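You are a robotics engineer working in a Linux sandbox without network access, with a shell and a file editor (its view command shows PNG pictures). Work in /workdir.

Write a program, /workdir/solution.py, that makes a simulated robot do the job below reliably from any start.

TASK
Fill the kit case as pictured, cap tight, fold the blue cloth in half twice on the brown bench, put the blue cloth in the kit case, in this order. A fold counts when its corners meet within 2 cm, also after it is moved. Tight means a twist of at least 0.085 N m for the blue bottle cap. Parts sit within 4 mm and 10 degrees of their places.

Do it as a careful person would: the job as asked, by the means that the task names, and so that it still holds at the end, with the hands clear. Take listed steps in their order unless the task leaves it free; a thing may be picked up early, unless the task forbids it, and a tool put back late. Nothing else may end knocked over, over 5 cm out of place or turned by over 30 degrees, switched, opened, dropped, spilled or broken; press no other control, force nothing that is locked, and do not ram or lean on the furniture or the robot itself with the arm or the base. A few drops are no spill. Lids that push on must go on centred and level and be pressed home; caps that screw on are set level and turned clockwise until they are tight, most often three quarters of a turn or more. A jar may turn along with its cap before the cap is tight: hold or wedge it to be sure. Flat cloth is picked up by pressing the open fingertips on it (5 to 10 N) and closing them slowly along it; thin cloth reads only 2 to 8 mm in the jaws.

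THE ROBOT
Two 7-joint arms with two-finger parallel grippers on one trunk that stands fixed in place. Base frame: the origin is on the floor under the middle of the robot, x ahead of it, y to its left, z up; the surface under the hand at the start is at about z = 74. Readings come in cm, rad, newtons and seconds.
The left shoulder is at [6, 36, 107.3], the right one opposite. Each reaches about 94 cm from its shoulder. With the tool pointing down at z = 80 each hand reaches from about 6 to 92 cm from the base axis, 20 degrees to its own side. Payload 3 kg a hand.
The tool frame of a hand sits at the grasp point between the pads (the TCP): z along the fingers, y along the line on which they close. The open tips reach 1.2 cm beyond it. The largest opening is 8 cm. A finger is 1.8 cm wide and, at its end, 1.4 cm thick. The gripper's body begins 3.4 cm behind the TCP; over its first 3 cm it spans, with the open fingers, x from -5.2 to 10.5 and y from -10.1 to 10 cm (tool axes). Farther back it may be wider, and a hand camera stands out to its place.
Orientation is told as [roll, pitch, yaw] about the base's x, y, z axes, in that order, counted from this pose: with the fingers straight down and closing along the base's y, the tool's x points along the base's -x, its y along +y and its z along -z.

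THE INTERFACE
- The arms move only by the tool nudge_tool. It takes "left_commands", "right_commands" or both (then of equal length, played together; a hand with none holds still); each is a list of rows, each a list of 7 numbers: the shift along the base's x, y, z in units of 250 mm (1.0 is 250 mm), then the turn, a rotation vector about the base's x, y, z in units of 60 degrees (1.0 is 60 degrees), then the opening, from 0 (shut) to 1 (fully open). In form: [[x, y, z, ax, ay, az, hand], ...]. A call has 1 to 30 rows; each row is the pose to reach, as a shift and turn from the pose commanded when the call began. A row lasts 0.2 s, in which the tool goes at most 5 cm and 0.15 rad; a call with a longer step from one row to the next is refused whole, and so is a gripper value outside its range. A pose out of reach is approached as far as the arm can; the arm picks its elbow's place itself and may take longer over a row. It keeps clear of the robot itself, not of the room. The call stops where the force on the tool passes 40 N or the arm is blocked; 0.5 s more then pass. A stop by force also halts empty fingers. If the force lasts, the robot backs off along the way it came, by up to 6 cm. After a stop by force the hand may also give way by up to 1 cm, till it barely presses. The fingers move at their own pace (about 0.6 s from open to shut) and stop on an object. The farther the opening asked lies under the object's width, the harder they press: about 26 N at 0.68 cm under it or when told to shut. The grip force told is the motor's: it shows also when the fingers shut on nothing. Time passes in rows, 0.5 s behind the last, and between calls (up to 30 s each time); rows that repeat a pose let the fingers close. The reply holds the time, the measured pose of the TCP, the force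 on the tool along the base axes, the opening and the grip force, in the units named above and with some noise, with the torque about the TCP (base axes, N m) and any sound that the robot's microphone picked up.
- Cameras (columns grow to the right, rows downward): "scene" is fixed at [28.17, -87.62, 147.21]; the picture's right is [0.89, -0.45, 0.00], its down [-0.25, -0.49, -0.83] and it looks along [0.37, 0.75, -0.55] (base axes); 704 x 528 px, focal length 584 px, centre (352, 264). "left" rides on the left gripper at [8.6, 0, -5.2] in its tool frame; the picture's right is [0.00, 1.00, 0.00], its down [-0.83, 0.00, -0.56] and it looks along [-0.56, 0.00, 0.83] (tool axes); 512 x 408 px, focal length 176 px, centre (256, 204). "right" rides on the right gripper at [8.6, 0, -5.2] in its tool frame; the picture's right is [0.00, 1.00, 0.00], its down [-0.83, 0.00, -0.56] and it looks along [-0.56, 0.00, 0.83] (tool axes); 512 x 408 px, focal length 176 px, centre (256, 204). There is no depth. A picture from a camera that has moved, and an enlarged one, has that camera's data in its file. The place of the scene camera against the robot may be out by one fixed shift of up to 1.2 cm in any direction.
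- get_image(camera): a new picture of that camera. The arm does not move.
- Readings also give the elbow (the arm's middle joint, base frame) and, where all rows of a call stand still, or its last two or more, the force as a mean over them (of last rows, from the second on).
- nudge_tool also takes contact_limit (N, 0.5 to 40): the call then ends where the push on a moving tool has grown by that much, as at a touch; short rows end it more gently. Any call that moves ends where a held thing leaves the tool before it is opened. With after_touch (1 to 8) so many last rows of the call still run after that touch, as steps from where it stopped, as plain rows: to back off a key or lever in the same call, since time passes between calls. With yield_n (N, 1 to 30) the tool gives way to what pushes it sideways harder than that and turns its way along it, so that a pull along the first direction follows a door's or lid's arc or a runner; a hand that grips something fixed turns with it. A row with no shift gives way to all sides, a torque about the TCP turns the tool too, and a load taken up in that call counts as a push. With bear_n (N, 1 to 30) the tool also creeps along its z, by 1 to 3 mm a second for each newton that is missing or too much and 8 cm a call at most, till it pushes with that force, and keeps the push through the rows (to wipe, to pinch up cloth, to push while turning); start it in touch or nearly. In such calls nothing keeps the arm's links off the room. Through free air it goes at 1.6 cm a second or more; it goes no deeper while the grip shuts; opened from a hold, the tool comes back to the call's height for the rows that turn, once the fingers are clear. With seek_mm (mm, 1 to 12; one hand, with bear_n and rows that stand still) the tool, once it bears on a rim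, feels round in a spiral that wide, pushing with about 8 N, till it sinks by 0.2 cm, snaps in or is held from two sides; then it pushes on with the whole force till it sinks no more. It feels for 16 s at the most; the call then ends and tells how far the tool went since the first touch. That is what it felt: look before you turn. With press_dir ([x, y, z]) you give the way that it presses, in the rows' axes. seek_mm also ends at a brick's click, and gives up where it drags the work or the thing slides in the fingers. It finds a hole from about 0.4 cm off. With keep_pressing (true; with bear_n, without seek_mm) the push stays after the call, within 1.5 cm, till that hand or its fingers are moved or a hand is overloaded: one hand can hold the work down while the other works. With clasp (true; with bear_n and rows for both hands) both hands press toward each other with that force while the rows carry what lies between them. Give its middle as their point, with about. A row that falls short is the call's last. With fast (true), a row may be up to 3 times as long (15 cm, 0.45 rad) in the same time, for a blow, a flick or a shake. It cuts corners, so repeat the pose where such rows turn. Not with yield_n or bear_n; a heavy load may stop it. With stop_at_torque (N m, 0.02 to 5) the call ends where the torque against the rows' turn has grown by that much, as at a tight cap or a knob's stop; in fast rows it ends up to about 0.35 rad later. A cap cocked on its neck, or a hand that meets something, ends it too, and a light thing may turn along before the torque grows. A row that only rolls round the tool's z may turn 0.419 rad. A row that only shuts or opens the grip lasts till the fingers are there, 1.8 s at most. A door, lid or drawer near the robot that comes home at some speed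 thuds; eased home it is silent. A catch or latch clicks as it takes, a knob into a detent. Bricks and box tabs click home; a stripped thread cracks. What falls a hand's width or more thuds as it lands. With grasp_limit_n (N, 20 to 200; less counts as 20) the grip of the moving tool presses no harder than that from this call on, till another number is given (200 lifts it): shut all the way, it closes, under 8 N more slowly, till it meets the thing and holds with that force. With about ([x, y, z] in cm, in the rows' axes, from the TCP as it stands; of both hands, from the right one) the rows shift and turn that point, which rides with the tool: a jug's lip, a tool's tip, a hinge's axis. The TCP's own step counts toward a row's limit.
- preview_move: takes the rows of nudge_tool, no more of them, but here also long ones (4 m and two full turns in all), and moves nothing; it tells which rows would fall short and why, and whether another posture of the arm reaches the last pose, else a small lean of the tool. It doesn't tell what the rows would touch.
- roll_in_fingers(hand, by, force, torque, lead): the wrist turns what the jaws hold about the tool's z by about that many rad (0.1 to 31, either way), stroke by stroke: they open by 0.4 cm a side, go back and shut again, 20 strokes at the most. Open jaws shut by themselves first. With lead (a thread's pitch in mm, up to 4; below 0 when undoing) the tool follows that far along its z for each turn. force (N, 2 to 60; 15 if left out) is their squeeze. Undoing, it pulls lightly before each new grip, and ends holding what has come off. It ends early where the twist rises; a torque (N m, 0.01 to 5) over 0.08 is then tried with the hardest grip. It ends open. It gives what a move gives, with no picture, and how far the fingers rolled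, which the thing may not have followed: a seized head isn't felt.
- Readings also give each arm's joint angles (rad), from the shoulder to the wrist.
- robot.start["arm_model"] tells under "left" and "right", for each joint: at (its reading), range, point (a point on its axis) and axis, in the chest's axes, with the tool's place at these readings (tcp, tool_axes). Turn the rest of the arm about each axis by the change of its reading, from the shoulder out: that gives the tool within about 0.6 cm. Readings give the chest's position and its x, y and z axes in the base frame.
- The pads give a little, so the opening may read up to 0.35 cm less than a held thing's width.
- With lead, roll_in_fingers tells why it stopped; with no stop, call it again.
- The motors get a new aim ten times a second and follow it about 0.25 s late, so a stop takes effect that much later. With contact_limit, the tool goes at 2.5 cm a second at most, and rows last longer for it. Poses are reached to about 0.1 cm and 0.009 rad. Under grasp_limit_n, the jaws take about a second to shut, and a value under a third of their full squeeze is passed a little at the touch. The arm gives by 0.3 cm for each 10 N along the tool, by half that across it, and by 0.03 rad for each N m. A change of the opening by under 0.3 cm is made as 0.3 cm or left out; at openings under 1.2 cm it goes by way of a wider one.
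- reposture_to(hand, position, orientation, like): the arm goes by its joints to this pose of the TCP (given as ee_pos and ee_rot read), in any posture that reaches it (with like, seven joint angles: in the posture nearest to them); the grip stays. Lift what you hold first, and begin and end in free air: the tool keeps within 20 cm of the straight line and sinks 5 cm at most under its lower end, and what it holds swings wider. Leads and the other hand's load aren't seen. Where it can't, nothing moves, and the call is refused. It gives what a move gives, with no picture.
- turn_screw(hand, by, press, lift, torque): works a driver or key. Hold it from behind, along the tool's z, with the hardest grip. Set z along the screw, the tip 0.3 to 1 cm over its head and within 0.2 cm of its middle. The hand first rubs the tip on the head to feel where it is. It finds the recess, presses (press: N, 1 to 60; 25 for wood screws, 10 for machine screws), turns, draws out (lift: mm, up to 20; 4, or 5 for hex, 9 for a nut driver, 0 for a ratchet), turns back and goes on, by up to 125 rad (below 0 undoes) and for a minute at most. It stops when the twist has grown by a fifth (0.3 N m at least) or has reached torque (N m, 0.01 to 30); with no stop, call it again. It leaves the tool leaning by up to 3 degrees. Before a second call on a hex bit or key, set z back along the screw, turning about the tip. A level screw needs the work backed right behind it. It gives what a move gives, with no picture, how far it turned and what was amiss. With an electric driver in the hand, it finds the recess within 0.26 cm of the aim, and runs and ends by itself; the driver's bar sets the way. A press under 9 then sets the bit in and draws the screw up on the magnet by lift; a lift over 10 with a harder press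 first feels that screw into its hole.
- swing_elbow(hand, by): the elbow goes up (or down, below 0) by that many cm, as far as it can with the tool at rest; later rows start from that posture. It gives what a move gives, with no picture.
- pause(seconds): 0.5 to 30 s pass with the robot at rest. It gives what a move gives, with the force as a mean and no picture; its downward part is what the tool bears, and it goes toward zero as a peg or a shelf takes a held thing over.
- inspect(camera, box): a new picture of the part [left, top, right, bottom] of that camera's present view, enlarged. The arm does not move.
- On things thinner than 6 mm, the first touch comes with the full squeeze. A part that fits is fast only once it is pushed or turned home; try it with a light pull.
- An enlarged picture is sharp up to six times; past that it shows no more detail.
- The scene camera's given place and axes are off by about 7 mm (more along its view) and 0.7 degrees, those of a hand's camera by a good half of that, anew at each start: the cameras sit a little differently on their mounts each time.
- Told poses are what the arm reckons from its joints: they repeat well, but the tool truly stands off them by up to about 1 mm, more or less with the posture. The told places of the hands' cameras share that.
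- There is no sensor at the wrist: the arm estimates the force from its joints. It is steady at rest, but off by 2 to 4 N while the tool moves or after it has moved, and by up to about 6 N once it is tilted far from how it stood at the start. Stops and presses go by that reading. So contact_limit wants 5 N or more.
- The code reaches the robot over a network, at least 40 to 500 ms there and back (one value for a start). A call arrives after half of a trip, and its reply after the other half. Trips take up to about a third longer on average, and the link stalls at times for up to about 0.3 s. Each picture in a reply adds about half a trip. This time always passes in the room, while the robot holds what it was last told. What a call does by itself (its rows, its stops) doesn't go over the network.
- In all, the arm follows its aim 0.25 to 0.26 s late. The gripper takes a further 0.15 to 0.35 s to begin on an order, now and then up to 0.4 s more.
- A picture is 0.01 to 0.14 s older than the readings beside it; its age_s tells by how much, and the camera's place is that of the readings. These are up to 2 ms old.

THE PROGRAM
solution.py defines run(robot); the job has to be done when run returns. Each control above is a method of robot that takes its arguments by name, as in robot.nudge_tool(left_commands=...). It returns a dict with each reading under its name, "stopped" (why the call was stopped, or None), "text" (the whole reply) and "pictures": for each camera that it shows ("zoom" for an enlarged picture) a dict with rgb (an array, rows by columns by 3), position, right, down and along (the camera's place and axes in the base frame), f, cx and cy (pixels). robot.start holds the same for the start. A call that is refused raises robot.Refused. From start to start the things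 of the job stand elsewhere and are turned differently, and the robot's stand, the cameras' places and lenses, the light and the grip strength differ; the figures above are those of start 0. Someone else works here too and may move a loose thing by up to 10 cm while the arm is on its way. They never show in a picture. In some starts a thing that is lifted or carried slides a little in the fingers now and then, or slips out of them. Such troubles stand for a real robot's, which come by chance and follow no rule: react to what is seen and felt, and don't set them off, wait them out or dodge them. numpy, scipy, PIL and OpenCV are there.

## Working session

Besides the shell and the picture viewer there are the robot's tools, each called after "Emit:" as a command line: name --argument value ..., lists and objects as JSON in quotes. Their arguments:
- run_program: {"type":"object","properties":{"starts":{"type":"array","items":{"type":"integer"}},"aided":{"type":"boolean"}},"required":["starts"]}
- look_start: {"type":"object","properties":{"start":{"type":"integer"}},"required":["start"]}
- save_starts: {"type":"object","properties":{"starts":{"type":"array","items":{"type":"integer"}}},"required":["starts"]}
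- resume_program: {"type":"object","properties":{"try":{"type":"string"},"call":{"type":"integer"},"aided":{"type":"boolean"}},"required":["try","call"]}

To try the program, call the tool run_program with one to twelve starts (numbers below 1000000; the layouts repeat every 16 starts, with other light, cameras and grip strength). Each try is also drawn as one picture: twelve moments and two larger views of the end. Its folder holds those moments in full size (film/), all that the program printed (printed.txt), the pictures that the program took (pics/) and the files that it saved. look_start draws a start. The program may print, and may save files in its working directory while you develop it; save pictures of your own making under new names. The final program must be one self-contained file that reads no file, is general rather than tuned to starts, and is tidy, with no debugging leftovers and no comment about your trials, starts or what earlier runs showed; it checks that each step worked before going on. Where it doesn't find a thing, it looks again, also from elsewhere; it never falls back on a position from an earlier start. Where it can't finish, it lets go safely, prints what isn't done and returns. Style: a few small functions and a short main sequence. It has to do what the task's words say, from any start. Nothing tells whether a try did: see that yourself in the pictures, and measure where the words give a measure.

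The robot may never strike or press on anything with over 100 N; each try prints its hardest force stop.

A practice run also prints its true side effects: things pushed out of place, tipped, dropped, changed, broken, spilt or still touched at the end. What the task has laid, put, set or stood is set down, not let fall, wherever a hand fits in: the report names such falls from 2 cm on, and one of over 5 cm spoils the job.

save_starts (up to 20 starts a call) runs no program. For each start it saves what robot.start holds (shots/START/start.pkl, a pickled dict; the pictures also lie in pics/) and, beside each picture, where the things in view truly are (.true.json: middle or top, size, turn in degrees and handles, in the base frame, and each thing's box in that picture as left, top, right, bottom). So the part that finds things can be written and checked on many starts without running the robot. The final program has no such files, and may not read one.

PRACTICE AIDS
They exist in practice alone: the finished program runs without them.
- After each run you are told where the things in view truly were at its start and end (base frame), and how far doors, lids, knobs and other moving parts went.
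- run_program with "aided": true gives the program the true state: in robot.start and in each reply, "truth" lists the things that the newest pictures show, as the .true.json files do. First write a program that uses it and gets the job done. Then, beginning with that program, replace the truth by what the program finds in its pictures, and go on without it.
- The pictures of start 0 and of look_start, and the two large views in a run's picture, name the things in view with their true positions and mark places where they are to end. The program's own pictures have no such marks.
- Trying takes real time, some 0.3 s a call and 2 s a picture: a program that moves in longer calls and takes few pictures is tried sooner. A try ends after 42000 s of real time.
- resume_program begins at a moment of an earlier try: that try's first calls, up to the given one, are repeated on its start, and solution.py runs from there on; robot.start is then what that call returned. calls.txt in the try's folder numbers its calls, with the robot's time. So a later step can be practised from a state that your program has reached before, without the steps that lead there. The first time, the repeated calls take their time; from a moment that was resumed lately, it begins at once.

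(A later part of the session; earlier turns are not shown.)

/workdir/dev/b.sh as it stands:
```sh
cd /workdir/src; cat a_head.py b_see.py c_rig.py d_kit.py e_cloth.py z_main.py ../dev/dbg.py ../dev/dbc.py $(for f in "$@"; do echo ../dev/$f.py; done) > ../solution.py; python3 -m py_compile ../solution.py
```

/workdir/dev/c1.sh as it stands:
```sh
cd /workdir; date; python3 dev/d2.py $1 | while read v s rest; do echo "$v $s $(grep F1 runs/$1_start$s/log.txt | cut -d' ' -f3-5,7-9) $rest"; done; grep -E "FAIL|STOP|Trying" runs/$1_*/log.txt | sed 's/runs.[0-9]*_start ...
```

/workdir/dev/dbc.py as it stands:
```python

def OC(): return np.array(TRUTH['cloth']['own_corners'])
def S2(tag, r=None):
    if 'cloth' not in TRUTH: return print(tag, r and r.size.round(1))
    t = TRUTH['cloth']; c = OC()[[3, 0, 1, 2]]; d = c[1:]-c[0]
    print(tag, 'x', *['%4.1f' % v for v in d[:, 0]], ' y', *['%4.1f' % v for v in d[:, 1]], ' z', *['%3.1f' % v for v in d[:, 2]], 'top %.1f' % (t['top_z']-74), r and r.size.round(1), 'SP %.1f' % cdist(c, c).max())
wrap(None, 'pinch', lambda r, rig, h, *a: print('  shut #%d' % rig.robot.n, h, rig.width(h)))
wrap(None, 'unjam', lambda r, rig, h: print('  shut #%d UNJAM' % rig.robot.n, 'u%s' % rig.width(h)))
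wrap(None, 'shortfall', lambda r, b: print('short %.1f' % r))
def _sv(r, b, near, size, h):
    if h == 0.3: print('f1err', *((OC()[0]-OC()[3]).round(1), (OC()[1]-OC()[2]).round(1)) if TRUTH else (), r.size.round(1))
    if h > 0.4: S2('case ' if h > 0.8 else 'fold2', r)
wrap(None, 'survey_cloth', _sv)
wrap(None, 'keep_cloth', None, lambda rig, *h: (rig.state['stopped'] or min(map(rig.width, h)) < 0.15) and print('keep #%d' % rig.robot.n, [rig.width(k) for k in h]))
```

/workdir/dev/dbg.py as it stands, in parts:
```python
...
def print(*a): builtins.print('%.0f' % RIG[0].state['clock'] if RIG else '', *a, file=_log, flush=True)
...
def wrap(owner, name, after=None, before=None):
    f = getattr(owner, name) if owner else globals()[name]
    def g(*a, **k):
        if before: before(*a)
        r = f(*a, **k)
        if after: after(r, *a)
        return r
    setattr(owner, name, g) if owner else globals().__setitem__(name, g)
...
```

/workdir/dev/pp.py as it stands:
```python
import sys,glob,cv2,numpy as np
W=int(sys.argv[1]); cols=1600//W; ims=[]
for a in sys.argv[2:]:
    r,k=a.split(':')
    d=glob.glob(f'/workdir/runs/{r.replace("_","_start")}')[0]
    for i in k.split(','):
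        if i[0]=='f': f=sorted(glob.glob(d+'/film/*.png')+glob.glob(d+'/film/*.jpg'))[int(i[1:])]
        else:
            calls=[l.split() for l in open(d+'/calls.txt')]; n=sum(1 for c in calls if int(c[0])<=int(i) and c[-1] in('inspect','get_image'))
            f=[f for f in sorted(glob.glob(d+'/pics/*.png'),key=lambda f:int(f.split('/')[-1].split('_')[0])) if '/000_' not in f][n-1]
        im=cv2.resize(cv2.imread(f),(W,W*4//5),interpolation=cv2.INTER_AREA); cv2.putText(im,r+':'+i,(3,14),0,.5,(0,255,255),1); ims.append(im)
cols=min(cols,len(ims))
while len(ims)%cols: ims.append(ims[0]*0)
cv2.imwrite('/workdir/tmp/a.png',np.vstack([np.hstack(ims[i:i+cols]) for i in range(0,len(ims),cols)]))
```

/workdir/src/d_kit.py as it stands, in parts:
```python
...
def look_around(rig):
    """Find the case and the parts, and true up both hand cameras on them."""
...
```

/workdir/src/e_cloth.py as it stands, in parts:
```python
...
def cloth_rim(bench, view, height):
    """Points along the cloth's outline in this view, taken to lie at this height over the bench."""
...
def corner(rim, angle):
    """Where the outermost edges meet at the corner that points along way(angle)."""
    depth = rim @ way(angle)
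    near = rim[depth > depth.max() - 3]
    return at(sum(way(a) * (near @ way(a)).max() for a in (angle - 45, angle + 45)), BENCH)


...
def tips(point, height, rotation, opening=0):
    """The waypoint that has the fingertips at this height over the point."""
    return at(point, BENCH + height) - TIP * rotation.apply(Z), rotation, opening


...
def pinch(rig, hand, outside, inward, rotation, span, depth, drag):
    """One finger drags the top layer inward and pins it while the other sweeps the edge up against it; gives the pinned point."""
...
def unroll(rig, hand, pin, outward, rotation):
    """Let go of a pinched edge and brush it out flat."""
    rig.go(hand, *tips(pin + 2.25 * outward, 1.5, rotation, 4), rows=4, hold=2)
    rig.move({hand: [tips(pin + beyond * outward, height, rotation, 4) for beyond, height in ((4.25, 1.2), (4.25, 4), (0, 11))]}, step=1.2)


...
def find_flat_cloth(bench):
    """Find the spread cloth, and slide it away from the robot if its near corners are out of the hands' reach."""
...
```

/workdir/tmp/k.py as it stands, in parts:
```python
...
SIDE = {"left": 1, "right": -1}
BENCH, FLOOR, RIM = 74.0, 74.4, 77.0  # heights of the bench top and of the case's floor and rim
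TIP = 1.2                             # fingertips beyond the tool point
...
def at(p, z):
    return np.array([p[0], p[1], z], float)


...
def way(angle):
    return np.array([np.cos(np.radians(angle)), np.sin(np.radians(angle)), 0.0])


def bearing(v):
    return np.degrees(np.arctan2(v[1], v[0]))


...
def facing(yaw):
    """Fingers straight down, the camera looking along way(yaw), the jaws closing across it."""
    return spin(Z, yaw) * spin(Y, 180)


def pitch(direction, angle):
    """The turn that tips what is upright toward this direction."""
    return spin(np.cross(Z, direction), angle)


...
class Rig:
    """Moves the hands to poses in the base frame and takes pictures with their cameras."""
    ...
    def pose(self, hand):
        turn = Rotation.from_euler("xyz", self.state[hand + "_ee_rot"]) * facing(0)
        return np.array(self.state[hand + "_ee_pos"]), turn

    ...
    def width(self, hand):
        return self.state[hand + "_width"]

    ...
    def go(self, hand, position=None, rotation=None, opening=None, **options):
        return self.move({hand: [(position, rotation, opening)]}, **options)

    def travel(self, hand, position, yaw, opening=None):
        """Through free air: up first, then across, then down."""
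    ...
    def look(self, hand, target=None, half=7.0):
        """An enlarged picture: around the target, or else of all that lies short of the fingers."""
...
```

Emit:
run_program --starts '[0,10,12,58,60,26,28,29,17,32,42,44]' --aided true

```text
start 0: the program ran to its end; ended at 260 s after 116 calls; force stops 0; side effects: none; picture: runs/159_start0/film.png
truly, at the start (base frame, cm): silver dip bottle middle [71.6, 45.4, 77.6], turned 162.0 degrees; red polish pot middle [42.6, 40.7, 76.1], turned 57.0 degrees; round brush middle [70.7, 36.8, 79.2], turned 89.0 degrees; blue bottle cap middle [42.3, 31.1, 74.8], turned 29.0 degrees; white pot lid middle [52.6, 33.1, 74.5], turned 79.0 degrees; blue cloth middle [51.8, 6.5, 74.0], its own corners [[35.5, 21.6, 74.1], [36.8, -8.7, 74.1], [67.1, -8.0, 74.1], [65.9, 22.2, 74.1]], 100% lying open; brown bench top [64.0, 8.0, 74.0], turned -90.0 degrees; kit case top [46.0, -22.0, 74.4], turned -90.0 degrees; brush block middle [70.7, 36.8, 75.2], turned -91.0 degrees; kit case middle [49.0, -22.0, 75.5], turned -90.0 degrees
truly, at the end (base frame, cm): silver dip bottle middle [71.6, 45.4, 77.6], turned 162.0 degrees; red polish pot middle [42.6, 40.7, 76.1], turned 57.0 degrees; round brush middle [70.7, 36.8, 79.2], turned 89.0 degrees; blue bottle cap middle [42.3, 31.1, 74.8], turned 29.0 degrees; white pot lid middle [52.6, 33.1, 74.5], turned 79.0 degrees; blue cloth middle [46.0, -22.3, 74.9], its own corners [[38.5, -15.7, 74.5], [38.6, -15.6, 74.9], [38.5, -15.2, 75.1], [38.9, -15.6, 74.5]], 26% lying open; brown bench top [64.0, 8.0, 74.0], turned -90.0 degrees; kit case top [46.0, -22.0, 74.4], turned -90.0 degrees; kit case middle [49.0, -22.0, 75.5], turned -90.0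 degrees; care kit leaflet middle [84.4, -3.9, 87.3], turned -85.0 degrees; brush block middle [70.7, 36.8, 75.2], turned -91.0 degrees

start 10: the program ran to its end; ended at 322 s after 134 calls; force stops 0; side effects: none; picture: runs/159_start10/film.png
truly, at the start (base frame, cm): silver dip bottle middle [39.0, 36.8, 77.6], turned -144.0 degrees; red polish pot middle [48.9, 32.5, 76.1], turned -74.0 degrees; round brush middle [51.5, 39.3, 79.2], turned 96.0 degrees; blue bottle cap middle [42.9, 53.5, 74.8], turned 52.0 degrees; white pot lid middle [35.7, 28.7, 74.5], turned -115.0 degrees; blue cloth middle [53.0, 6.7, 74.0], its own corners [[36.9, 22.0, 74.1], [37.7, -8.2, 74.1], [68.1, -8.0, 74.1], [67.3, 22.2, 74.1]], 100% lying open; brown bench top [64.0, 8.0, 74.0], turned -90.0 degrees; kit case top [46.0, -22.0, 74.4], turned -90.0 degrees; brush block middle [51.5, 39.3, 75.2], turned -84.0 degrees; kit case middle [49.0, -22.0, 75.5], turned -90.0 degrees
truly, at the end (base frame, cm): silver dip bottle middle [39.0, 36.8, 77.6], turned -144.0 degrees; red polish pot middle [48.9, 32.5, 76.1], turned -74.0 degrees; round brush middle [51.5, 39.3, 79.2], turned 96.0 degrees; blue bottle cap middle [42.9, 53.5, 74.8], turned 52.0 degrees; white pot lid middle [35.7, 28.7, 74.5], turned -115.0 degrees; blue cloth middle [45.7, -22.1, 74.9], its own corners [[37.8, -15.9, 74.6], [38.6, -15.5, 74.8], [37.7, -15.8, 74.9], [38.4, -15.6, 74.5]], 25% lying open; brown bench top [64.0, 8.0, 74.0], turned -90.0 degrees; kit case top [46.0, -22.0, 74.4], turned -90.0 degrees; kit case middle [49.0, -22.0, 75.5], turned -90.0 degrees; brush block middle [51.5, 39.3, 75.2], turned -84.0 degrees

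start 12: the program ran to its end; ended at 279 s after 113 calls; force stops 0; side effects: none; picture: runs/159_start12/film.png
truly, at the start (base frame, cm): silver dip bottle middle [64.6, 27.9, 77.6], turned -18.0 degrees; red polish pot middle [48.7, 21.5, 76.1], turned 161.0 degrees; round brush middle [70.7, 20.5, 79.2], turned 67.0 degrees; blue bottle cap middle [58.5, 32.6, 74.8], turned -101.0 degrees; white pot lid middle [44.9, 28.4, 74.5], turned -148.0 degrees; blue cloth middle [49.7, -7.0, 74.0], its own corners [[31.3, 5.4, 74.1], [37.2, -24.3, 74.1], [67.1, -18.9, 74.1], [61.2, 10.8, 74.1]], 100% lying open; brown bench top [64.0, -7.0, 74.0], turned -90.0 degrees; kit case top [46.0, -37.0, 74.4], turned -90.0 degrees; brush block middle [70.7, 20.5, 75.2], turned -113.0 degrees; care kit leaflet middle [84.4, -12.3, 87.3], turned -87.0 degrees; kit case middle [49.0, -37.0, 75.5], turned -90.0 degrees
truly, at the end (base frame, cm): silver dip bottle middle [64.6, 27.9, 77.6], turned -18.0 degrees; red polish pot middle [48.7, 21.5, 76.1], turned 161.0 degrees; round brush middle [70.7, 20.5, 79.2], turned 67.0 degrees; blue bottle cap middle [58.5, 32.6, 74.8], turned -101.0 degrees; white pot lid middle [44.9, 28.4, 74.5], turned -148.0 degrees; blue cloth middle [45.8, -36.8, 74.9], its own corners [[38.2, -30.6, 74.6], [38.2, -30.4, 74.8], [38.3, -30.2, 74.9], [38.4, -30.5, 74.5]], 25% lying open; brown bench top [64.0, -7.0, 74.0], turned -90.0 degrees; kit case top [46.0, -37.0, 74.4], turned -90.0 degrees; kit case middle [49.0, -37.0, 75.5], turned -90.0 degrees; care kit leaflet middle [84.4, -12.3, 87.3], turned -87.0 degrees

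start 58: the program ran to its end; ended at 285 s after 133 calls; force stops 0; side effects: none; picture: runs/159_start58/film.png
truly, at the start (base frame, cm): silver dip bottle middle [39.0, 36.8, 77.6], turned -144.0 degrees; red polish pot middle [48.9, 32.5, 76.1], turned -74.0 degrees; round brush middle [51.5, 39.3, 79.2], turned 96.0 degrees; blue bottle cap middle [42.9, 53.5, 74.8], turned 52.0 degrees; white pot lid middle [35.7, 28.7, 74.5], turned -115.0 degrees; blue cloth middle [53.0, 6.7, 74.0], its own corners [[36.9, 22.0, 74.1], [37.7, -8.2, 74.1], [68.1, -8.0, 74.1], [67.3, 22.2, 74.1]], 100% lying open; brown bench top [64.0, 8.0, 74.0], turned -90.0 degrees; kit case top [46.0, -22.0, 74.4], turned -90.0 degrees; brush block middle [51.5, 39.3, 75.2], turned -84.0 degrees; kit case middle [49.0, -22.0, 75.5], turned -90.0 degrees; care kit leaflet middle [82.1, 19.6, 87.3], turned -103.0 degrees
truly, at the end (base frame, cm): silver dip bottle middle [39.0, 36.8, 77.6], turned -144.0 degrees; red polish pot middle [48.9, 32.5, 76.1], turned -74.0 degrees; round brush middle [51.5, 39.3, 79.2], turned 96.0 degrees; blue bottle cap middle [42.9, 53.5, 74.8], turned 52.0 degrees; white pot lid middle [35.7, 28.7, 74.5], turned -115.0 degrees; blue cloth middle [45.3, -22.0, 74.9], its own corners [[38.0, -15.7, 74.5], [37.4, -15.7, 74.7], [36.5, -16.2, 74.7], [38.3, -15.6, 74.5]], 27% lying open; brown bench top [64.0, 8.0, 74.0], turned -90.0 degrees; kit case top [46.0, -22.0, 74.4], turned -90.0 degrees; kit case middle [49.0, -22.0, 75.5], turned -90.0 degrees; brush block middle [51.5, 39.3, 75.2], turned -84.0 degrees

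start 60: the program ran to its end; ended at 261 s after 116 calls; force stops 0; side effects: none; picture: runs/159_start60/film.png
truly, at the start (base frame, cm): silver dip bottle middle [64.6, 27.9, 77.6], turned -18.0 degrees; red polish pot middle [48.7, 21.5, 76.1], turned 161.0 degrees; round brush middle [70.7, 20.5, 79.2], turned 67.0 degrees; blue bottle cap middle [58.5, 32.6, 74.8], turned -101.0 degrees; white pot lid middle [44.9, 28.4, 74.5], turned -148.0 degrees; blue cloth middle [49.7, -7.0, 74.0], its own corners [[31.3, 5.4, 74.1], [37.2, -24.3, 74.1], [67.1, -18.9, 74.1], [61.2, 10.8, 74.1]], 100% lying open; brown bench top [64.0, -7.0, 74.0], turned -90.0 degrees; kit case top [46.0, -37.0, 74.4], turned -90.0 degrees; care kit leaflet middle [84.4, -12.3, 87.3], turned -87.0 degrees; kit case middle [49.0, -37.0, 75.5], turned -90.0 degrees; brush block middle [70.7, 20.5, 75.2], turned -113.0 degrees
truly, at the end (base frame, cm): silver dip bottle middle [64.6, 27.9, 77.6], turned -18.0 degrees; red polish pot middle [48.7, 21.5, 76.1], turned 161.0 degrees; round brush middle [70.7, 20.5, 79.2], turned 67.0 degrees; blue bottle cap middle [58.5, 32.6, 74.8], turned -101.0 degrees; white pot lid middle [44.9, 28.4, 74.5], turned -148.0 degrees; blue cloth middle [45.4, -36.2, 74.9], its own corners [[37.6, -30.1, 74.6], [38.4, -29.8, 74.8], [37.3, -30.5, 74.9], [37.2, -29.8, 74.5]], 27% lying open; brown bench top [64.0, -7.0, 74.0], turned -90.0 degrees; kit case top [46.0, -37.0, 74.4], turned -90.0 degrees; kit case middle [49.0, -37.0, 75.5], turned -90.0 degrees; care kit leaflet middle [84.4, -12.3, 87.3], turned -87.0 degrees

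start 26: the program ran to its end; ended at 355 s after 145 calls; force stops 0; side effects: none; picture: runs/159_start26/film.png
truly, at the start (base frame, cm): silver dip bottle middle [39.0, 36.7, 77.6], turned -144.0 degrees; red polish pot middle [48.9, 32.5, 76.1], turned -74.0 degrees; round brush middle [51.5, 39.3, 79.2], turned 96.0 degrees; blue bottle cap middle [42.9, 53.5, 74.8], turned 52.0 degrees; white pot lid middle [35.7, 28.6, 74.5], turned -115.0 degrees; blue cloth middle [53.0, 6.7, 74.0], its own corners [[36.9, 22.0, 74.1], [37.7, -8.2, 74.1], [68.1, -8.0, 74.1], [67.3, 22.2, 74.1]], 100% lying open; brown bench top [64.0, 8.0, 74.0], turned -90.0 degrees; kit case top [46.0, -22.0, 74.4], turned -90.0 degrees; care kit leaflet middle [82.1, 19.5, 87.3], turned -103.0 degrees; kit case middle [49.0, -22.0, 75.5], turned -90.0 degrees; brush block middle [51.5, 39.3, 75.2], turned -84.0 degrees
truly, at the end (base frame, cm): silver dip bottle middle [39.0, 36.7, 77.6], turned -144.0 degrees; red polish pot middle [48.9, 32.5, 76.1], turned -74.0 degrees; round brush middle [51.5, 39.3, 79.2], turned 96.0 degrees; blue bottle cap middle [42.9, 53.5, 74.8], turned 52.0 degrees; white pot lid middle [35.7, 28.6, 74.5], turned -115.0 degrees; blue cloth middle [45.4, -21.2, 74.9], its own corners [[37.3, -15.1, 74.7], [38.1, -14.8, 74.8], [37.9, -14.5, 74.9], [37.6, -14.9, 74.5]], 26% lying open; brown bench top [64.0, 8.0, 74.0], turned -90.0 degrees; kit case top [46.0, -22.0, 74.4], turned -90.0 degrees; kit case middle [49.0, -22.0, 75.5], turned -90.0 degrees; brush block middle [51.5, 39.3, 75.2], turned -84.0 degrees

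start 28: the program ran to its end; ended at 283 s after 132 calls; force stops 0; side effects: none; picture: runs/159_start28/film.png
truly, at the start (base frame, cm): silver dip bottle middle [64.6, 27.8, 77.6], turned -18.0 degrees; red polish pot middle [48.7, 21.5, 76.1], turned 161.0 degrees; round brush middle [70.7, 20.5, 79.2], turned 67.0 degrees; blue bottle cap middle [58.5, 32.6, 74.8], turned -101.0 degrees; white pot lid middle [44.9, 28.4, 74.5], turned -148.0 degrees; blue cloth middle [49.7, -7.0, 74.0], its own corners [[31.3, 5.4, 74.1], [37.2, -24.3, 74.1], [67.1, -18.9, 74.1], [61.2, 10.8, 74.1]], 100% lying open; brown bench top [64.0, -7.0, 74.0], turned -90.0 degrees; kit case top [46.0, -37.0, 74.4], turned -90.0 degrees; care kit leaflet middle [84.4, -12.4, 87.3], turned -87.0 degrees; kit case middle [49.0, -37.0, 75.5], turned -90.0 degrees; brush block middle [70.7, 20.5, 75.2], turned -113.0 degrees
truly, at the end (base frame, cm): silver dip bottle middle [64.6, 27.8, 77.6], turned -18.0 degrees; red polish pot middle [48.7, 21.5, 76.1], turned 161.0 degrees; round brush middle [70.7, 20.5, 79.2], turned 67.0 degrees; blue bottle cap middle [58.5, 32.6, 74.8], turned -101.0 degrees; white pot lid middle [44.9, 28.4, 74.5], turned -148.0 degrees; blue cloth middle [45.4, -36.2, 74.9], its own corners [[37.9, -29.7, 74.6], [38.5, -29.3, 75.1], [38.2, -29.4, 75.2], [37.7, -29.4, 74.5]], 26% lying open; brown bench top [64.0, -7.0, 74.0], turned -90.0 degrees; kit case top [46.0, -37.0, 74.4], turned -90.0 degrees; kit case middle [49.0, -37.0, 75.5], turned -90.0 degrees; care kit leaflet middle [84.4, -12.4, 87.3], turned -87.0 degrees

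start 29: the program ran to its end; ended at 276 s after 131 calls; force stops 0; side effects: none; picture: runs/159_start29/film.png
truly, at the start (base frame, cm): silver dip bottle middle [49.0, 33.4, 77.6], turned 43.0 degrees; red polish pot middle [53.9, 23.8, 76.1], turned -135.0 degrees; round brush middle [63.9, 19.2, 79.2], turned 95.0 degrees; blue bottle cap middle [47.2, 21.2, 74.8], turned 39.0 degrees; white pot lid middle [64.5, 34.8, 74.5], turned 169.0 degrees; blue cloth middle [57.0, -3.2, 74.0], its own corners [[39.2, 10.2, 74.1], [43.6, -19.8, 74.1], [73.7, -16.0, 74.1], [69.4, 13.9, 74.1]], 100% lying open; brown bench top [69.0, -2.0, 74.0], turned -90.0 degrees; kit case top [51.0, -32.0, 74.4], turned -90.0 degrees; kit case middle [54.0, -32.0, 75.5], turned -90.0 degrees; brush block middle [63.9, 19.2, 75.2], turned -85.0 degrees; care kit leaflet middle [88.5, 1.6, 87.3], turned -79.0 degrees
truly, at the end (base frame, cm): silver dip bottle middle [49.0, 33.4, 77.6], turned 43.0 degrees; red polish pot middle [53.9, 23.8, 76.1], turned -135.0 degrees; round brush middle [63.9, 19.2, 79.2], turned 95.0 degrees; blue bottle cap middle [47.2, 21.2, 74.8], turned 39.0 degrees; white pot lid middle [64.5, 34.8, 74.5], turned 169.0 degrees; blue cloth middle [50.6, -32.7, 75.0], its own corners [[42.8, -26.4, 74.6], [43.8, -26.1, 74.7], [43.4, -25.9, 74.8], [43.0, -26.3, 74.5]], 24% lying open; brown bench top [69.0, -2.0, 74.0], turned -90.0 degrees; kit case top [51.0, -32.0, 74.4], turned -90.0 degrees; kit case middle [54.0, -32.0, 75.5], turned -90.0 degrees

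start 17: the program ran to its end; ended at 288 s after 146 calls; force stops 0; side effects: none; picture: runs/159_start17/film.png
truly, at the start (base frame, cm): silver dip bottle middle [55.4, 30.1, 77.6], turned 78.0 degrees; red polish pot middle [65.5, 22.0, 76.1], turned 85.0 degrees; round brush middle [71.9, 18.4, 79.2], turned 70.0 degrees; blue bottle cap middle [52.2, 22.5, 74.8], turned 43.0 degrees; white pot lid middle [76.3, 31.2, 74.5], turned -166.0 degrees; blue cloth middle [60.6, -1.2, 74.0], its own corners [[44.3, 13.9, 74.1], [45.5, -16.3, 74.1], [75.9, -15.7, 74.1], [74.7, 14.5, 74.1]], 100% lying open; brown bench top [79.0, -2.0, 74.0], turned -90.0 degrees; kit case top [61.0, -32.0, 74.4], turned -90.0 degrees; kit case middle [64.0, -32.0, 75.5], turned -90.0 degrees; brush block middle [71.9, 18.4, 75.2], turned -110.0 degrees; care kit leaflet middle [99.2, -2.7, 87.3], turned -89.0 degrees
truly, at the end (base frame, cm): silver dip bottle middle [55.4, 30.1, 77.6], turned 78.0 degrees; red polish pot middle [65.5, 22.0, 76.1], turned 85.0 degrees; round brush middle [71.9, 18.4, 79.2], turned 70.0 degrees; blue bottle cap middle [52.2, 22.5, 74.8], turned 43.0 degrees; white pot lid middle [76.3, 31.2, 74.5], turned -166.0 degrees; blue cloth middle [60.7, -32.7, 74.9], its own corners [[52.8, -26.7, 74.6], [52.9, -26.9, 74.7], [52.0, -26.9, 74.7], [52.5, -26.9, 74.5]], 26% lying open; brown bench top [79.0, -2.0, 74.0], turned -90.0 degrees; kit case top [61.0, -32.0, 74.4], turned -90.0 degrees; kit case middle [64.0, -32.0, 75.5], turned -90.0 degrees

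start 32: the program ran to its end; ended at 388 s after 174 calls; force stops 0; side effects: none; picture: runs/159_start32/film.png
truly, at the start (base frame, cm): silver dip bottle middle [71.6, 45.4, 77.6], turned 162.0 degrees; red polish pot middle [42.6, 40.7, 76.1], turned 57.0 degrees; round brush middle [70.7, 36.8, 79.2], turned 89.0 degrees; blue bottle cap middle [42.3, 31.1, 74.8], turned 29.0 degrees; white pot lid middle [52.6, 33.1, 74.5], turned 79.0 degrees; blue cloth middle [51.8, 6.5, 74.0], its own corners [[35.5, 21.6, 74.1], [36.8, -8.7, 74.1], [67.1, -8.0, 74.1], [65.9, 22.2, 74.1]], 100% lying open; brown bench top [64.0, 8.0, 74.0], turned -90.0 degrees; kit case top [46.0, -22.0, 74.4], turned -90.0 degrees; brush block middle [70.7, 36.8, 75.2], turned -91.0 degrees; kit case middle [49.0, -22.0, 75.5], turned -90.0 degrees
truly, at the end (base frame, cm): silver dip bottle middle [71.6, 45.4, 77.6], turned 162.0 degrees; red polish pot middle [42.6, 40.7, 76.1], turned 57.0 degrees; round brush middle [70.7, 36.8, 79.2], turned 89.0 degrees; blue bottle cap middle [42.3, 31.1, 74.8], turned 29.0 degrees; white pot lid middle [52.6, 33.1, 74.5], turned 79.0 degrees; blue cloth middle [45.6, -23.9, 75.1], its own corners [[38.2, -17.8, 74.5], [39.8, -16.2, 75.1], [38.0, -17.4, 74.6], [38.6, -17.7, 74.5]], 25% lying open; brown bench top [64.0, 8.0, 74.0], turned -90.0 degrees; kit case top [46.0, -22.0, 74.4], turned -90.0 degrees; kit case middle [49.0, -22.0, 75.5], turned -90.0 degrees; care kit leaflet middle [84.4, -3.9, 87.3], turned -85.0 degrees; brush block middle [70.7, 36.8, 75.2], turned -91.0 degrees

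start 42: the program ran to its end; ended at 408 s after 181 calls; force stops 0; side effects: none; picture: runs/159_start42/film.png
truly, at the start (base frame, cm): silver dip bottle middle [39.0, 36.7, 77.6], turned -144.0 degrees; red polish pot middle [48.9, 32.5, 76.1], turned -74.0 degrees; round brush middle [51.5, 39.3, 79.2], turned 96.0 degrees; blue bottle cap middle [42.9, 53.5, 74.8], turned 52.0 degrees; white pot lid middle [35.7, 28.6, 74.5], turned -115.0 degrees; blue cloth middle [53.0, 6.7, 74.0], its own corners [[36.9, 22.0, 74.1], [37.7, -8.2, 74.1], [68.1, -8.0, 74.1], [67.3, 22.2, 74.1]], 100% lying open; brown bench top [64.0, 8.0, 74.0], turned -90.0 degrees; kit case top [46.0, -22.0, 74.4], turned -90.0 degrees; brush block middle [51.5, 39.3, 75.2], turned -84.0 degrees; kit case middle [49.0, -22.0, 75.5], turned -90.0 degrees; care kit leaflet middle [82.1, 19.5, 87.3], turned -103.0 degrees
truly, at the end (base frame, cm): silver dip bottle middle [39.0, 36.7, 77.6], turned -144.0 degrees; red polish pot middle [48.9, 32.5, 76.1], turned -74.0 degrees; round brush middle [51.5, 39.3, 79.2], turned 96.0 degrees; blue bottle cap middle [42.9, 53.5, 74.8], turned 52.0 degrees; white pot lid middle [35.7, 28.6, 74.5], turned -115.0 degrees; blue cloth middle [46.0, -22.1, 75.0], its own corners [[38.5, -15.4, 74.5], [39.6, -14.1, 74.8], [38.3, -15.3, 74.5], [39.5, -15.3, 74.5]], 26% lying open; brown bench top [64.0, 8.0, 74.0], turned -90.0 degrees; kit case top [46.0, -22.0, 74.4], turned -90.0 degrees; kit case middle [49.0, -22.0, 75.5], turned -90.0 degrees; brush block middle [51.5, 39.3, 75.2], turned -84.0 degrees

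start 44: the program ran to its end; ended at 334 s after 185 calls; force stops 0; side effects: none; picture: runs/159_start44/film.png
truly, at the start (base frame, cm): silver dip bottle middle [64.6, 27.8, 77.6], turned -18.0 degrees; red polish pot middle [48.7, 21.5, 76.1], turned 161.0 degrees; round brush middle [70.7, 20.5, 79.2], turned 67.0 degrees; blue bottle cap middle [58.5, 32.6, 74.8], turned -101.0 degrees; white pot lid middle [44.9, 28.4, 74.5], turned -148.0 degrees; blue cloth middle [49.7, -7.0, 74.0], its own corners [[31.3, 5.4, 74.1], [37.2, -24.3, 74.1], [67.1, -18.9, 74.1], [61.2, 10.8, 74.1]], 100% lying open; brown bench top [64.0, -7.0, 74.0], turned -90.0 degrees; kit case top [46.0, -37.0, 74.4], turned -90.0 degrees; brush block middle [70.7, 20.5, 75.2], turned -113.0 degrees; kit case middle [49.0, -37.0, 75.5], turned -90.0 degrees; care kit leaflet middle [84.4, -12.4, 87.3], turned -87.0 degrees
truly, at the end (base frame, cm): silver dip bottle middle [64.6, 27.8, 77.6], turned -18.0 degrees; red polish pot middle [48.7, 21.5, 76.1], turned 161.0 degrees; round brush middle [70.7, 20.5, 79.2], turned 67.0 degrees; blue bottle cap middle [58.5, 32.6, 74.8], turned -101.0 degrees; white pot lid middle [44.9, 28.4, 74.5], turned -148.0 degrees; blue cloth middle [48.7, -7.5, 74.1], its own corners [[31.2, 5.8, 74.1], [38.2, -23.4, 74.1], [64.6, -21.0, 74.1], [61.4, 9.2, 74.1]], 99% lying open; brown bench top [64.0, -7.0, 74.0], turned -90.0 degrees; kit case top [46.0, -37.0, 74.4], turned -90.0 degrees; kit case middle [49.0, -37.0, 75.5], turned -90.0 degrees; care kit leaflet middle [84.4, -12.4, 87.3], turned -87.0 degrees
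```

```bash
cd /workdir; sh dev/c1.sh 159
```

```text
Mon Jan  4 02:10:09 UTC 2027
0 0 L 8 -4 R 7 4 B -2 2 -1|0 6 -2 =0.9 dP -2 -1 1|1 1 10 C -3 -1 -3|-1 0 2 =0.7 w0.43 0.36 s0.1 0.1 > -4 -3 -4|-1 0 4 =0.8
0 10 L 11 -3 R 9 3 B -3 3 -3|-1 3 -6 =1.3 dP -1 -2 -5|0 -1 -4 C -5 2 -9|-4 0 -15 =1.9 w0.32 0.5 s1.1 0.9 0.8 > -6 2 -8|-3 0 -12 =1.6 > -6 2 -8|-4 0 -12 =1.6 > -6 2 -7|-3 1 -2 =1.0
0 12 L 6 -5 R 3 5 B -2 -2 -2|-1 0 -5 =0.9 dP -2 -2 -1|0 0 7 C -2 -2 -1|-2 -1 3 =0.5 w0.45 0.67 s0.1 0.1 > -2 -2 -1|-1 1 3 =0.5
0 58 L 9 -4 R 6 3 B -3 -2 -5|-1 8 1 =1.1 dP -1 -1 -9|0 -1 -11 C -3 -8 -18|-1 -3 -18 =2.6 w0.53 0.5 s1.2 0.1 > -3 -9 -18|-1 -1 -6 =1.9
0 60 L 11 -7 R 10 4 B 2 5 0|-2 -1 -8 =1.2 dP -1 0 -2|1 1 -2 C 4 12 2|-3 -1 -14 =1.6 w0.48 0.72 s1.3 0.6 0.6 > 4 12 1|-3 0 -7 =1.3 > 4 12 1|-3 0 -7 =1.3
1 17 L 7 -2 R 9 5 B 3 6 0|1 6 -2 =1.1 dP 0 -2 -10|0 0 -6 C 3 4 -6|2 -1 -10 =1.5 w0.35 0.42 s0.8 0.2 > 3 4 -5|2 0 0 =0.9
1 26 L 7 -4 R 8 4 B -1 4 0|1 3 -6 =1.2 dP -1 -1 -5|1 1 -3 C -3 5 -3|-2 -2 -18 =1.8 w0.38 0.52 s1.5 0.1 > -3 5 3|-2 1 4 =0.9
1 28 L 11 -6 R 10 2 B -2 5 -1|-2 3 -6 =1.2 dP 0 -1 -3|0 0 -4 C 2 8 2|-2 0 -15 =1.6 w0.33 0.37 s1.4 0.1 > 2 8 5|-3 1 0 =1.0
1 29 L 6 -5 R 9 4 B -3 2 -2|-3 4 -3 =1.0 dP -1 0 3|1 2 11 C -2 7 5|0 2 5 =0.9 w0.44 0.37 s0.1 0.2 > -2 8 4|-1 2 4 =1.0
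2 32 L 8 -4 R 12 3 B -3 10 -2|-2 13 -5 =2.2 dP -1 0 1|0 -1 5 C -4 10 0|-2 14 2 =2.2 w0.34 0.34 0.38 s1.4 1.1 1.4 > -4 10 -2|-1 16 5 =2.2 > -4 11 -6|-1 16 3 =2.3 > -4 12 -6|-1 15 3 =2.3
2 42 L 10 -3 R 10 2 B -4 6 -4|-3 9 -8 =2.0 dP 0 2 0|3 5 8 C -9 -1 -7|-3 10 -2 =1.6 w0.5 0.31 0.47 s1.2 1.2 1.0 > -10 0 -12|-2 11 -2 =1.8 > -9 1 -11|-1 11 0 =1.7 > -10 1 -12|-1 12 0 =1.8
2 44  -- ['0.0', '0.0', '0.0', '0.0', '0.0', '0.0', '0.0', '0.0', '0.0', '0.0', '0.0', '0.0']
32 Trying again: the cloth does not lie flat.
42 Trying again: the cloth does not lie flat.
44 Trying again: the fingers do not catch the cloth.
44 Trying again: the fingers do not catch the cloth.
44 Trying again: the fingers do not catch the cloth.
44 FAILED the cloth does not lie as it should
runs/159_start32/log.txt:2
runs/159_start42/log.txt:2
runs/159_start44/log.txt:0
```

```bash
cd /workdir; cat runs/159_start44/log.txt | cut -c1-100 | head -8; grep inspect runs/159_start44/calls.txt | cut -d' ' -f1 | xargs; sed -n 38,56p runs/159_start44/calls.txt | cut -d' ' -f1,2 | xargs;  a=($(grep inspect runs/159_start44/calls.txt | cut -d' ' -f1 | awk '$1>35')); python3 dev/pp.py 400 159_44:${a[0]},${a[1]},${a[2]},${a[3]},${a[4]},${a[7]},${a[-1]},f4
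```

```text
56 variant 2
80   shut #44 right 0.0
99   shut #54 right 0.0
119   shut #64 right 0.0
138   shut #74 right 0.0
144 Trying again: the fingers do not catch the cloth.
171   shut #90 right 0.0
190   shut #100 right 0.0
3 5 7 9 11 13 15 18 20 22 24 26 28 30 32 34 37 39 49 59 69 83 85 95 105 115 129 131 141 151 161 173 175 177 179 181 183 185
38 69.0 39 69.1 40 70.5 41 72.9 42 75.6 43 79.0 44 80.2 45 81.7 46 83.5 47 86.5 48 88.0 49 88.1 50 89.4 51 91.8 52 94.1 53 97.5 54 99.3 55 100.8 56 102.7
```

View /workdir/tmp/a.png

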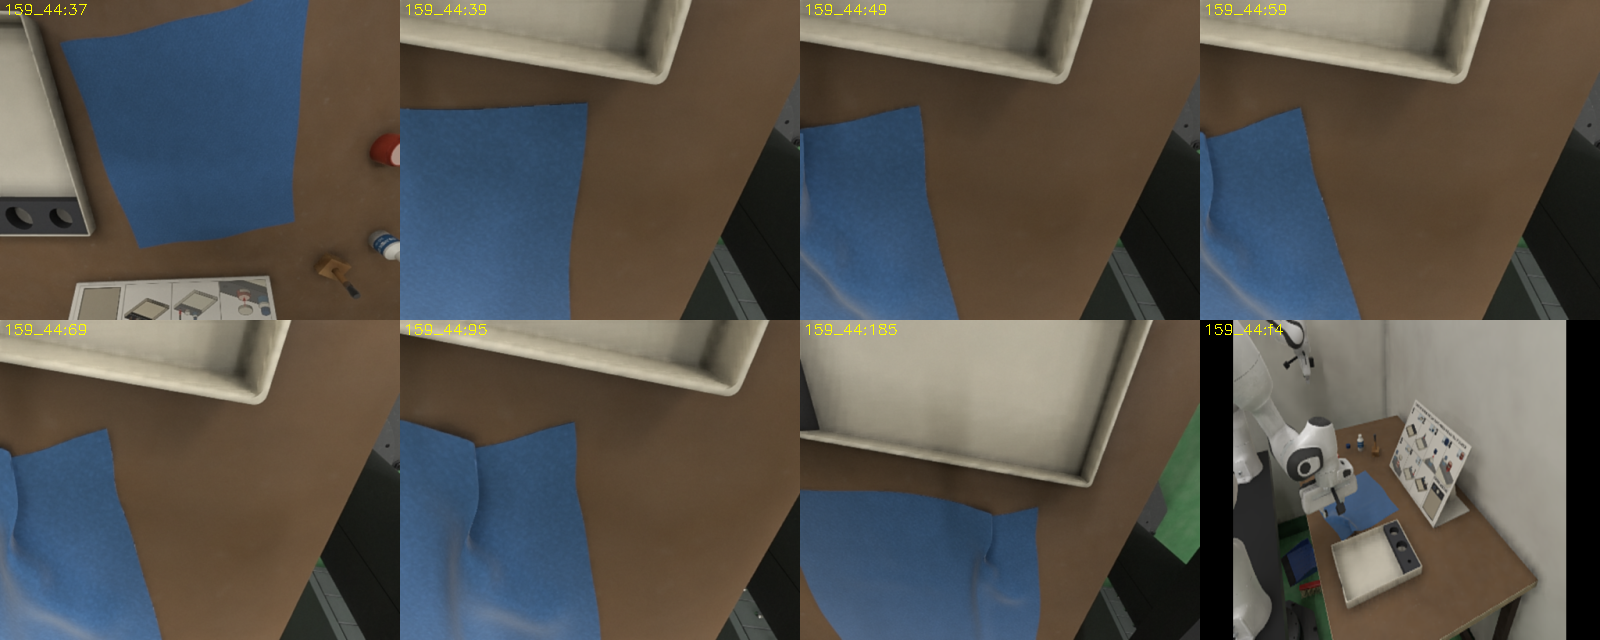

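```bash
cd /workdir; cat > dev/r.py <<'E'

def tilt_of(rig, hand, u): return -np.degrees(np.arcsin(rig.pose(hand)[1].apply(Z) @ u))
def run(robot):
    rig = Rig(robot); bench = look_around(rig); cloth = find_flat_cloth(bench)
    u, v = way(cloth.yaw), way(cloth.yaw + 90); T = []
    wrap(None, 'touch', lambda r, rig, h, *a: T.append((tilt_of(rig, h, u), r - BENCH - TIP, rig.state[h + '_contact_force'][2], rig.state[h + '_moment'] @ v)))
    for hand, k in reversed(SIDE.items()):
        near = corner(cloth.rim, cloth.yaw + 135 * k); out = []
        for t in (1.5, 0.8, 0.2, -0.5, -1.2):
            rotation = pitch(u, t) * facing(cloth.yaw - 90 * k)
            rig.travel(hand, at(near + 2 * u, 86), bearing(rotation.apply(-X)), 4.5)
            outside = corner(cloth_rim(bench, rig.look(hand, near, 9), 0.1), cloth.yaw + 135 * k) - 0.5 * u - 2.5 * k * v
            pin = pinch(rig, hand, outside, u, rotation, 4.5, 0, 0)
            out.append('%.1f z%.2f f%.0f m%.2f' % T[-1] + ' w%.2f' % rig.width(hand))
            rig.go(hand, *tips(pin - 0.5 * u, 1.3, pitch(u, -12) * rotation), rows=4)
            unroll(rig, hand, pin - 0.5 * u, -u, rotation)
        print('T', hand[0], ' | '.join(out))
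E
sh dev/b.sh r
```

```text
(no output)
```

Emit:
run_program --starts '[44,12,29,10,21,17]' --aided true

```text
start 44: the program ran to its end; ended at 262 s after 136 calls; force stops 0; side effects: none; picture: runs/160_start44/film.png
truly, at the start (base frame, cm): silver dip bottle middle [64.6, 27.8, 77.6], turned -18.0 degrees; red polish pot middle [48.7, 21.5, 76.1], turned 161.0 degrees; round brush middle [70.7, 20.5, 79.2], turned 67.0 degrees; blue bottle cap middle [58.5, 32.6, 74.8], turned -101.0 degrees; white pot lid middle [44.9, 28.4, 74.5], turned -148.0 degrees; blue cloth middle [49.7, -7.0, 74.0], its own corners [[31.3, 5.4, 74.1], [37.2, -24.3, 74.1], [67.1, -18.9, 74.1], [61.2, 10.8, 74.1]], 100% lying open; brown bench top [64.0, -7.0, 74.0], turned -90.0 degrees; kit case top [46.0, -37.0, 74.4], turned -90.0 degrees; brush block middle [70.7, 20.5, 75.2], turned -113.0 degrees; kit case middle [49.0, -37.0, 75.5], turned -90.0 degrees; care kit leaflet middle [84.4, -12.4, 87.3], turned -87.0 degrees
truly, at the end (base frame, cm): silver dip bottle middle [64.6, 27.8, 77.6], turned -18.0 degrees; red polish pot middle [48.7, 21.5, 76.1], turned 161.0 degrees; round brush middle [70.7, 20.5, 79.2], turned 67.0 degrees; blue bottle cap middle [58.5, 32.6, 74.8], turned -101.0 degrees; white pot lid middle [44.9, 28.4, 74.5], turned -148.0 degrees; blue cloth middle [48.8, -7.3, 74.1], its own corners [[31.8, 4.8, 74.5], [37.1, -24.1, 74.2], [66.2, -19.1, 74.1], [59.8, 10.5, 74.1]], 100% lying open; brown bench top [64.0, -7.0, 74.0], turned -90.0 degrees; kit case top [46.0, -37.0, 74.4], turned -90.0 degrees; kit case middle [49.0, -37.0, 75.5], turned -90.0 degrees; brush block middle [70.7, 20.5, 75.2], turned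 -113.0 degrees; care kit leaflet middle [84.4, -12.4, 87.3], turned -87.0 degrees

start 12: the program ran to its end; ended at 301 s after 138 calls; force stops 0; side effects: none; picture: runs/160_start12/film.png
truly, at the start (base frame, cm): silver dip bottle middle [64.6, 27.9, 77.6], turned -18.0 degrees; red polish pot middle [48.7, 21.5, 76.1], turned 161.0 degrees; round brush middle [70.7, 20.5, 79.2], turned 67.0 degrees; blue bottle cap middle [58.5, 32.6, 74.8], turned -101.0 degrees; white pot lid middle [44.9, 28.4, 74.5], turned -148.0 degrees; blue cloth middle [49.7, -7.0, 74.0], its own corners [[31.3, 5.4, 74.1], [37.2, -24.3, 74.1], [67.1, -18.9, 74.1], [61.2, 10.8, 74.1]], 100% lying open; brown bench top [64.0, -7.0, 74.0], turned -90.0 degrees; kit case top [46.0, -37.0, 74.4], turned -90.0 degrees; brush block middle [70.7, 20.5, 75.2], turned -113.0 degrees; care kit leaflet middle [84.4, -12.3, 87.3], turned -87.0 degrees; kit case middle [49.0, -37.0, 75.5], turned -90.0 degrees
truly, at the end (base frame, cm): silver dip bottle middle [64.6, 27.9, 77.6], turned -18.0 degrees; red polish pot middle [48.7, 21.5, 76.1], turned 161.0 degrees; round brush middle [70.7, 20.5, 79.2], turned 67.0 degrees; blue bottle cap middle [58.5, 32.6, 74.8], turned -101.0 degrees; white pot lid middle [44.9, 28.4, 74.5], turned -148.0 degrees; blue cloth middle [49.3, -7.0, 74.1], its own corners [[32.1, 4.9, 74.5], [37.6, -24.2, 74.1], [66.8, -18.7, 74.1], [60.3, 10.9, 74.1]], 100% lying open; brown bench top [64.0, -7.0, 74.0], turned -90.0 degrees; kit case top [46.0, -37.0, 74.4], turned -90.0 degrees; kit case middle [49.0, -37.0, 75.5], turned -90.0 degrees; brush block middle [70.7, 20.5, 75.2], turned -113.0 degrees; care kit leaflet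 middle [84.4, -12.3, 87.3], turned -87.0 degrees

start 29: the program ran to its end; ended at 255 s after 136 calls; force stops 0; side effects: none; picture: runs/160_start29/film.png
truly, at the start (base frame, cm): silver dip bottle middle [49.0, 33.4, 77.6], turned 43.0 degrees; red polish pot middle [53.9, 23.8, 76.1], turned -135.0 degrees; round brush middle [63.9, 19.2, 79.2], turned 95.0 degrees; blue bottle cap middle [47.2, 21.2, 74.8], turned 39.0 degrees; white pot lid middle [64.5, 34.8, 74.5], turned 169.0 degrees; blue cloth middle [57.0, -3.2, 74.0], its own corners [[39.2, 10.2, 74.1], [43.6, -19.8, 74.1], [73.7, -16.0, 74.1], [69.4, 13.9, 74.1]], 100% lying open; brown bench top [69.0, -2.0, 74.0], turned -90.0 degrees; kit case top [51.0, -32.0, 74.4], turned -90.0 degrees; kit case middle [54.0, -32.0, 75.5], turned -90.0 degrees; brush block middle [63.9, 19.2, 75.2], turned -85.0 degrees; care kit leaflet middle [88.5, 1.6, 87.3], turned -79.0 degrees
truly, at the end (base frame, cm): silver dip bottle middle [49.0, 33.4, 77.6], turned 43.0 degrees; red polish pot middle [53.9, 23.8, 76.1], turned -135.0 degrees; round brush middle [63.9, 19.2, 79.2], turned 95.0 degrees; blue bottle cap middle [47.2, 21.2, 74.8], turned 39.0 degrees; white pot lid middle [64.5, 34.8, 74.5], turned 169.0 degrees; blue cloth middle [56.5, -3.2, 74.1], its own corners [[40.4, 9.9, 74.3], [43.7, -19.3, 74.1], [73.2, -15.9, 74.1], [68.5, 14.0, 74.1]], 100% lying open; brown bench top [69.0, -2.0, 74.0], turned -90.0 degrees; kit case middle [54.0, -32.0, 75.5], turned -90.0 degrees; brush block middle [63.9, 19.2, 75.2], turned -85.0 degrees; care kit leaflet middle [88.5, 1.6, 87.3], turned -79.0 degrees

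start 10: the program ran to its end; ended at 313 s after 141 calls; force stops 0; side effects: none; picture: runs/160_start10/film.png
truly, at the start (base frame, cm): silver dip bottle middle [39.0, 36.8, 77.6], turned -144.0 degrees; red polish pot middle [48.9, 32.5, 76.1], turned -74.0 degrees; round brush middle [51.5, 39.3, 79.2], turned 96.0 degrees; blue bottle cap middle [42.9, 53.5, 74.8], turned 52.0 degrees; white pot lid middle [35.7, 28.7, 74.5], turned -115.0 degrees; blue cloth middle [53.0, 6.7, 74.0], its own corners [[36.9, 22.0, 74.1], [37.7, -8.2, 74.1], [68.1, -8.0, 74.1], [67.3, 22.2, 74.1]], 100% lying open; brown bench top [64.0, 8.0, 74.0], turned -90.0 degrees; kit case top [46.0, -22.0, 74.4], turned -90.0 degrees; brush block middle [51.5, 39.3, 75.2], turned -84.0 degrees; kit case middle [49.0, -22.0, 75.5], turned -90.0 degrees
truly, at the end (base frame, cm): silver dip bottle middle [39.0, 36.8, 77.6], turned -144.0 degrees; red polish pot middle [48.9, 32.5, 76.1], turned -74.0 degrees; round brush middle [51.5, 39.3, 79.2], turned 96.0 degrees; blue bottle cap middle [42.9, 53.5, 74.8], turned 52.0 degrees; white pot lid middle [35.7, 28.7, 74.5], turned -115.0 degrees; blue cloth middle [50.1, 5.0, 74.1], its own corners [[36.3, 20.3, 74.5], [37.4, -6.0, 76.8], [64.1, -10.4, 74.1], [64.8, 19.8, 74.1]], 97% lying open; brown bench top [64.0, 8.0, 74.0], turned -90.0 degrees; kit case top [46.0, -22.0, 74.4], turned -90.0 degrees; kit case middle [49.0, -22.0, 75.5], turned -90.0 degrees; brush block middle [51.5, 39.3, 75.2], turned -84.0 degrees; care kit leaflet middle [82.1, 19.6, 87.3], turned -103.0 degrees

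start 21: the program ran to its end; ended at 251 s after 139 calls; force stops 0; side effects: none; picture: runs/160_start21/film.png
truly, at the start (base frame, cm): silver dip bottle middle [51.9, 21.6, 77.6], turned 180.0 degrees; red polish pot middle [71.7, 29.1, 76.1], turned -112.0 degrees; round brush middle [54.9, 28.2, 79.2], turned 83.0 degrees; blue bottle cap middle [68.2, 20.0, 74.8], turned -161.0 degrees; white pot lid middle [49.5, 36.3, 74.5], turned -71.0 degrees; blue cloth middle [60.0, -1.9, 74.0], its own corners [[43.7, 13.2, 74.1], [45.0, -17.1, 74.1], [75.3, -16.3, 74.1], [74.1, 13.9, 74.1]], 100% lying open; brown bench top [69.0, -2.0, 74.0], turned -90.0 degrees; kit case top [51.0, -32.0, 74.4], turned -90.0 degrees; brush block middle [54.9, 28.2, 75.2], turned -97.0 degrees; kit case middle [54.0, -32.0, 75.5], turned -90.0 degrees; care kit leaflet middle [88.3, 3.5, 87.3], turned -96.0 degrees
truly, at the end (base frame, cm): silver dip bottle middle [51.9, 21.6, 77.6], turned 180.0 degrees; red polish pot middle [71.7, 29.1, 76.1], turned -112.0 degrees; round brush middle [54.9, 28.2, 79.2], turned 83.0 degrees; blue bottle cap middle [68.2, 20.0, 74.8], turned -161.0 degrees; white pot lid middle [49.5, 36.3, 74.5], turned -71.0 degrees; blue cloth middle [59.0, -1.9, 74.1], its own corners [[44.4, 12.9, 74.4], [44.5, -16.5, 74.4], [74.3, -16.3, 74.1], [72.7, 13.9, 74.1]], 100% lying open; brown bench top [69.0, -2.0, 74.0], turned -90.0 degrees; kit case top [51.0, -32.0, 74.4], turned -90.0 degrees; brush block middle [54.9, 28.2, 75.2], turned -97.0 degrees; kit case middle [54.0, -32.0, 75.5], turned -90.0 degrees; care kit leaflet middle [88.3, 3.5, 87.3], turned -96.0 degrees

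start 17: the program ran to its end; ended at 270 s after 147 calls; force stops 0; side effects: none; picture: runs/160_start17/film.png
truly, at the start (base frame, cm): silver dip bottle middle [55.4, 30.1, 77.6], turned 78.0 degrees; red polish pot middle [65.5, 22.0, 76.1], turned 85.0 degrees; round brush middle [71.9, 18.4, 79.2], turned 70.0 degrees; blue bottle cap middle [52.2, 22.5, 74.8], turned 43.0 degrees; white pot lid middle [76.3, 31.2, 74.5], turned -166.0 degrees; blue cloth middle [60.6, -1.2, 74.0], its own corners [[44.3, 13.9, 74.1], [45.5, -16.3, 74.1], [75.9, -15.7, 74.1], [74.7, 14.5, 74.1]], 100% lying open; brown bench top [79.0, -2.0, 74.0], turned -90.0 degrees; kit case top [61.0, -32.0, 74.4], turned -90.0 degrees; kit case middle [64.0, -32.0, 75.5], turned -90.0 degrees; brush block middle [71.9, 18.4, 75.2], turned -110.0 degrees; care kit leaflet middle [99.2, -2.7, 87.3], turned -89.0 degrees
truly, at the end (base frame, cm): silver dip bottle middle [55.4, 30.1, 77.6], turned 78.0 degrees; red polish pot middle [65.5, 22.0, 76.1], turned 85.0 degrees; round brush middle [71.9, 18.4, 79.2], turned 70.0 degrees; blue bottle cap middle [52.2, 22.5, 74.8], turned 43.0 degrees; white pot lid middle [76.3, 31.2, 74.5], turned -166.0 degrees; blue cloth middle [59.6, -1.4, 74.1], its own corners [[45.4, 13.6, 74.2], [45.0, -15.6, 74.1], [74.5, -16.1, 74.1], [73.6, 14.1, 74.1]], 100% lying open; brown bench top [79.0, -2.0, 74.0], turned -90.0 degrees; kit case top [61.0, -32.0, 74.4], turned -90.0 degrees; brush block middle [71.9, 18.4, 75.2], turned -110.0 degrees; kit case middle [64.0, -32.0, 75.5], turned -90.0 degrees
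```

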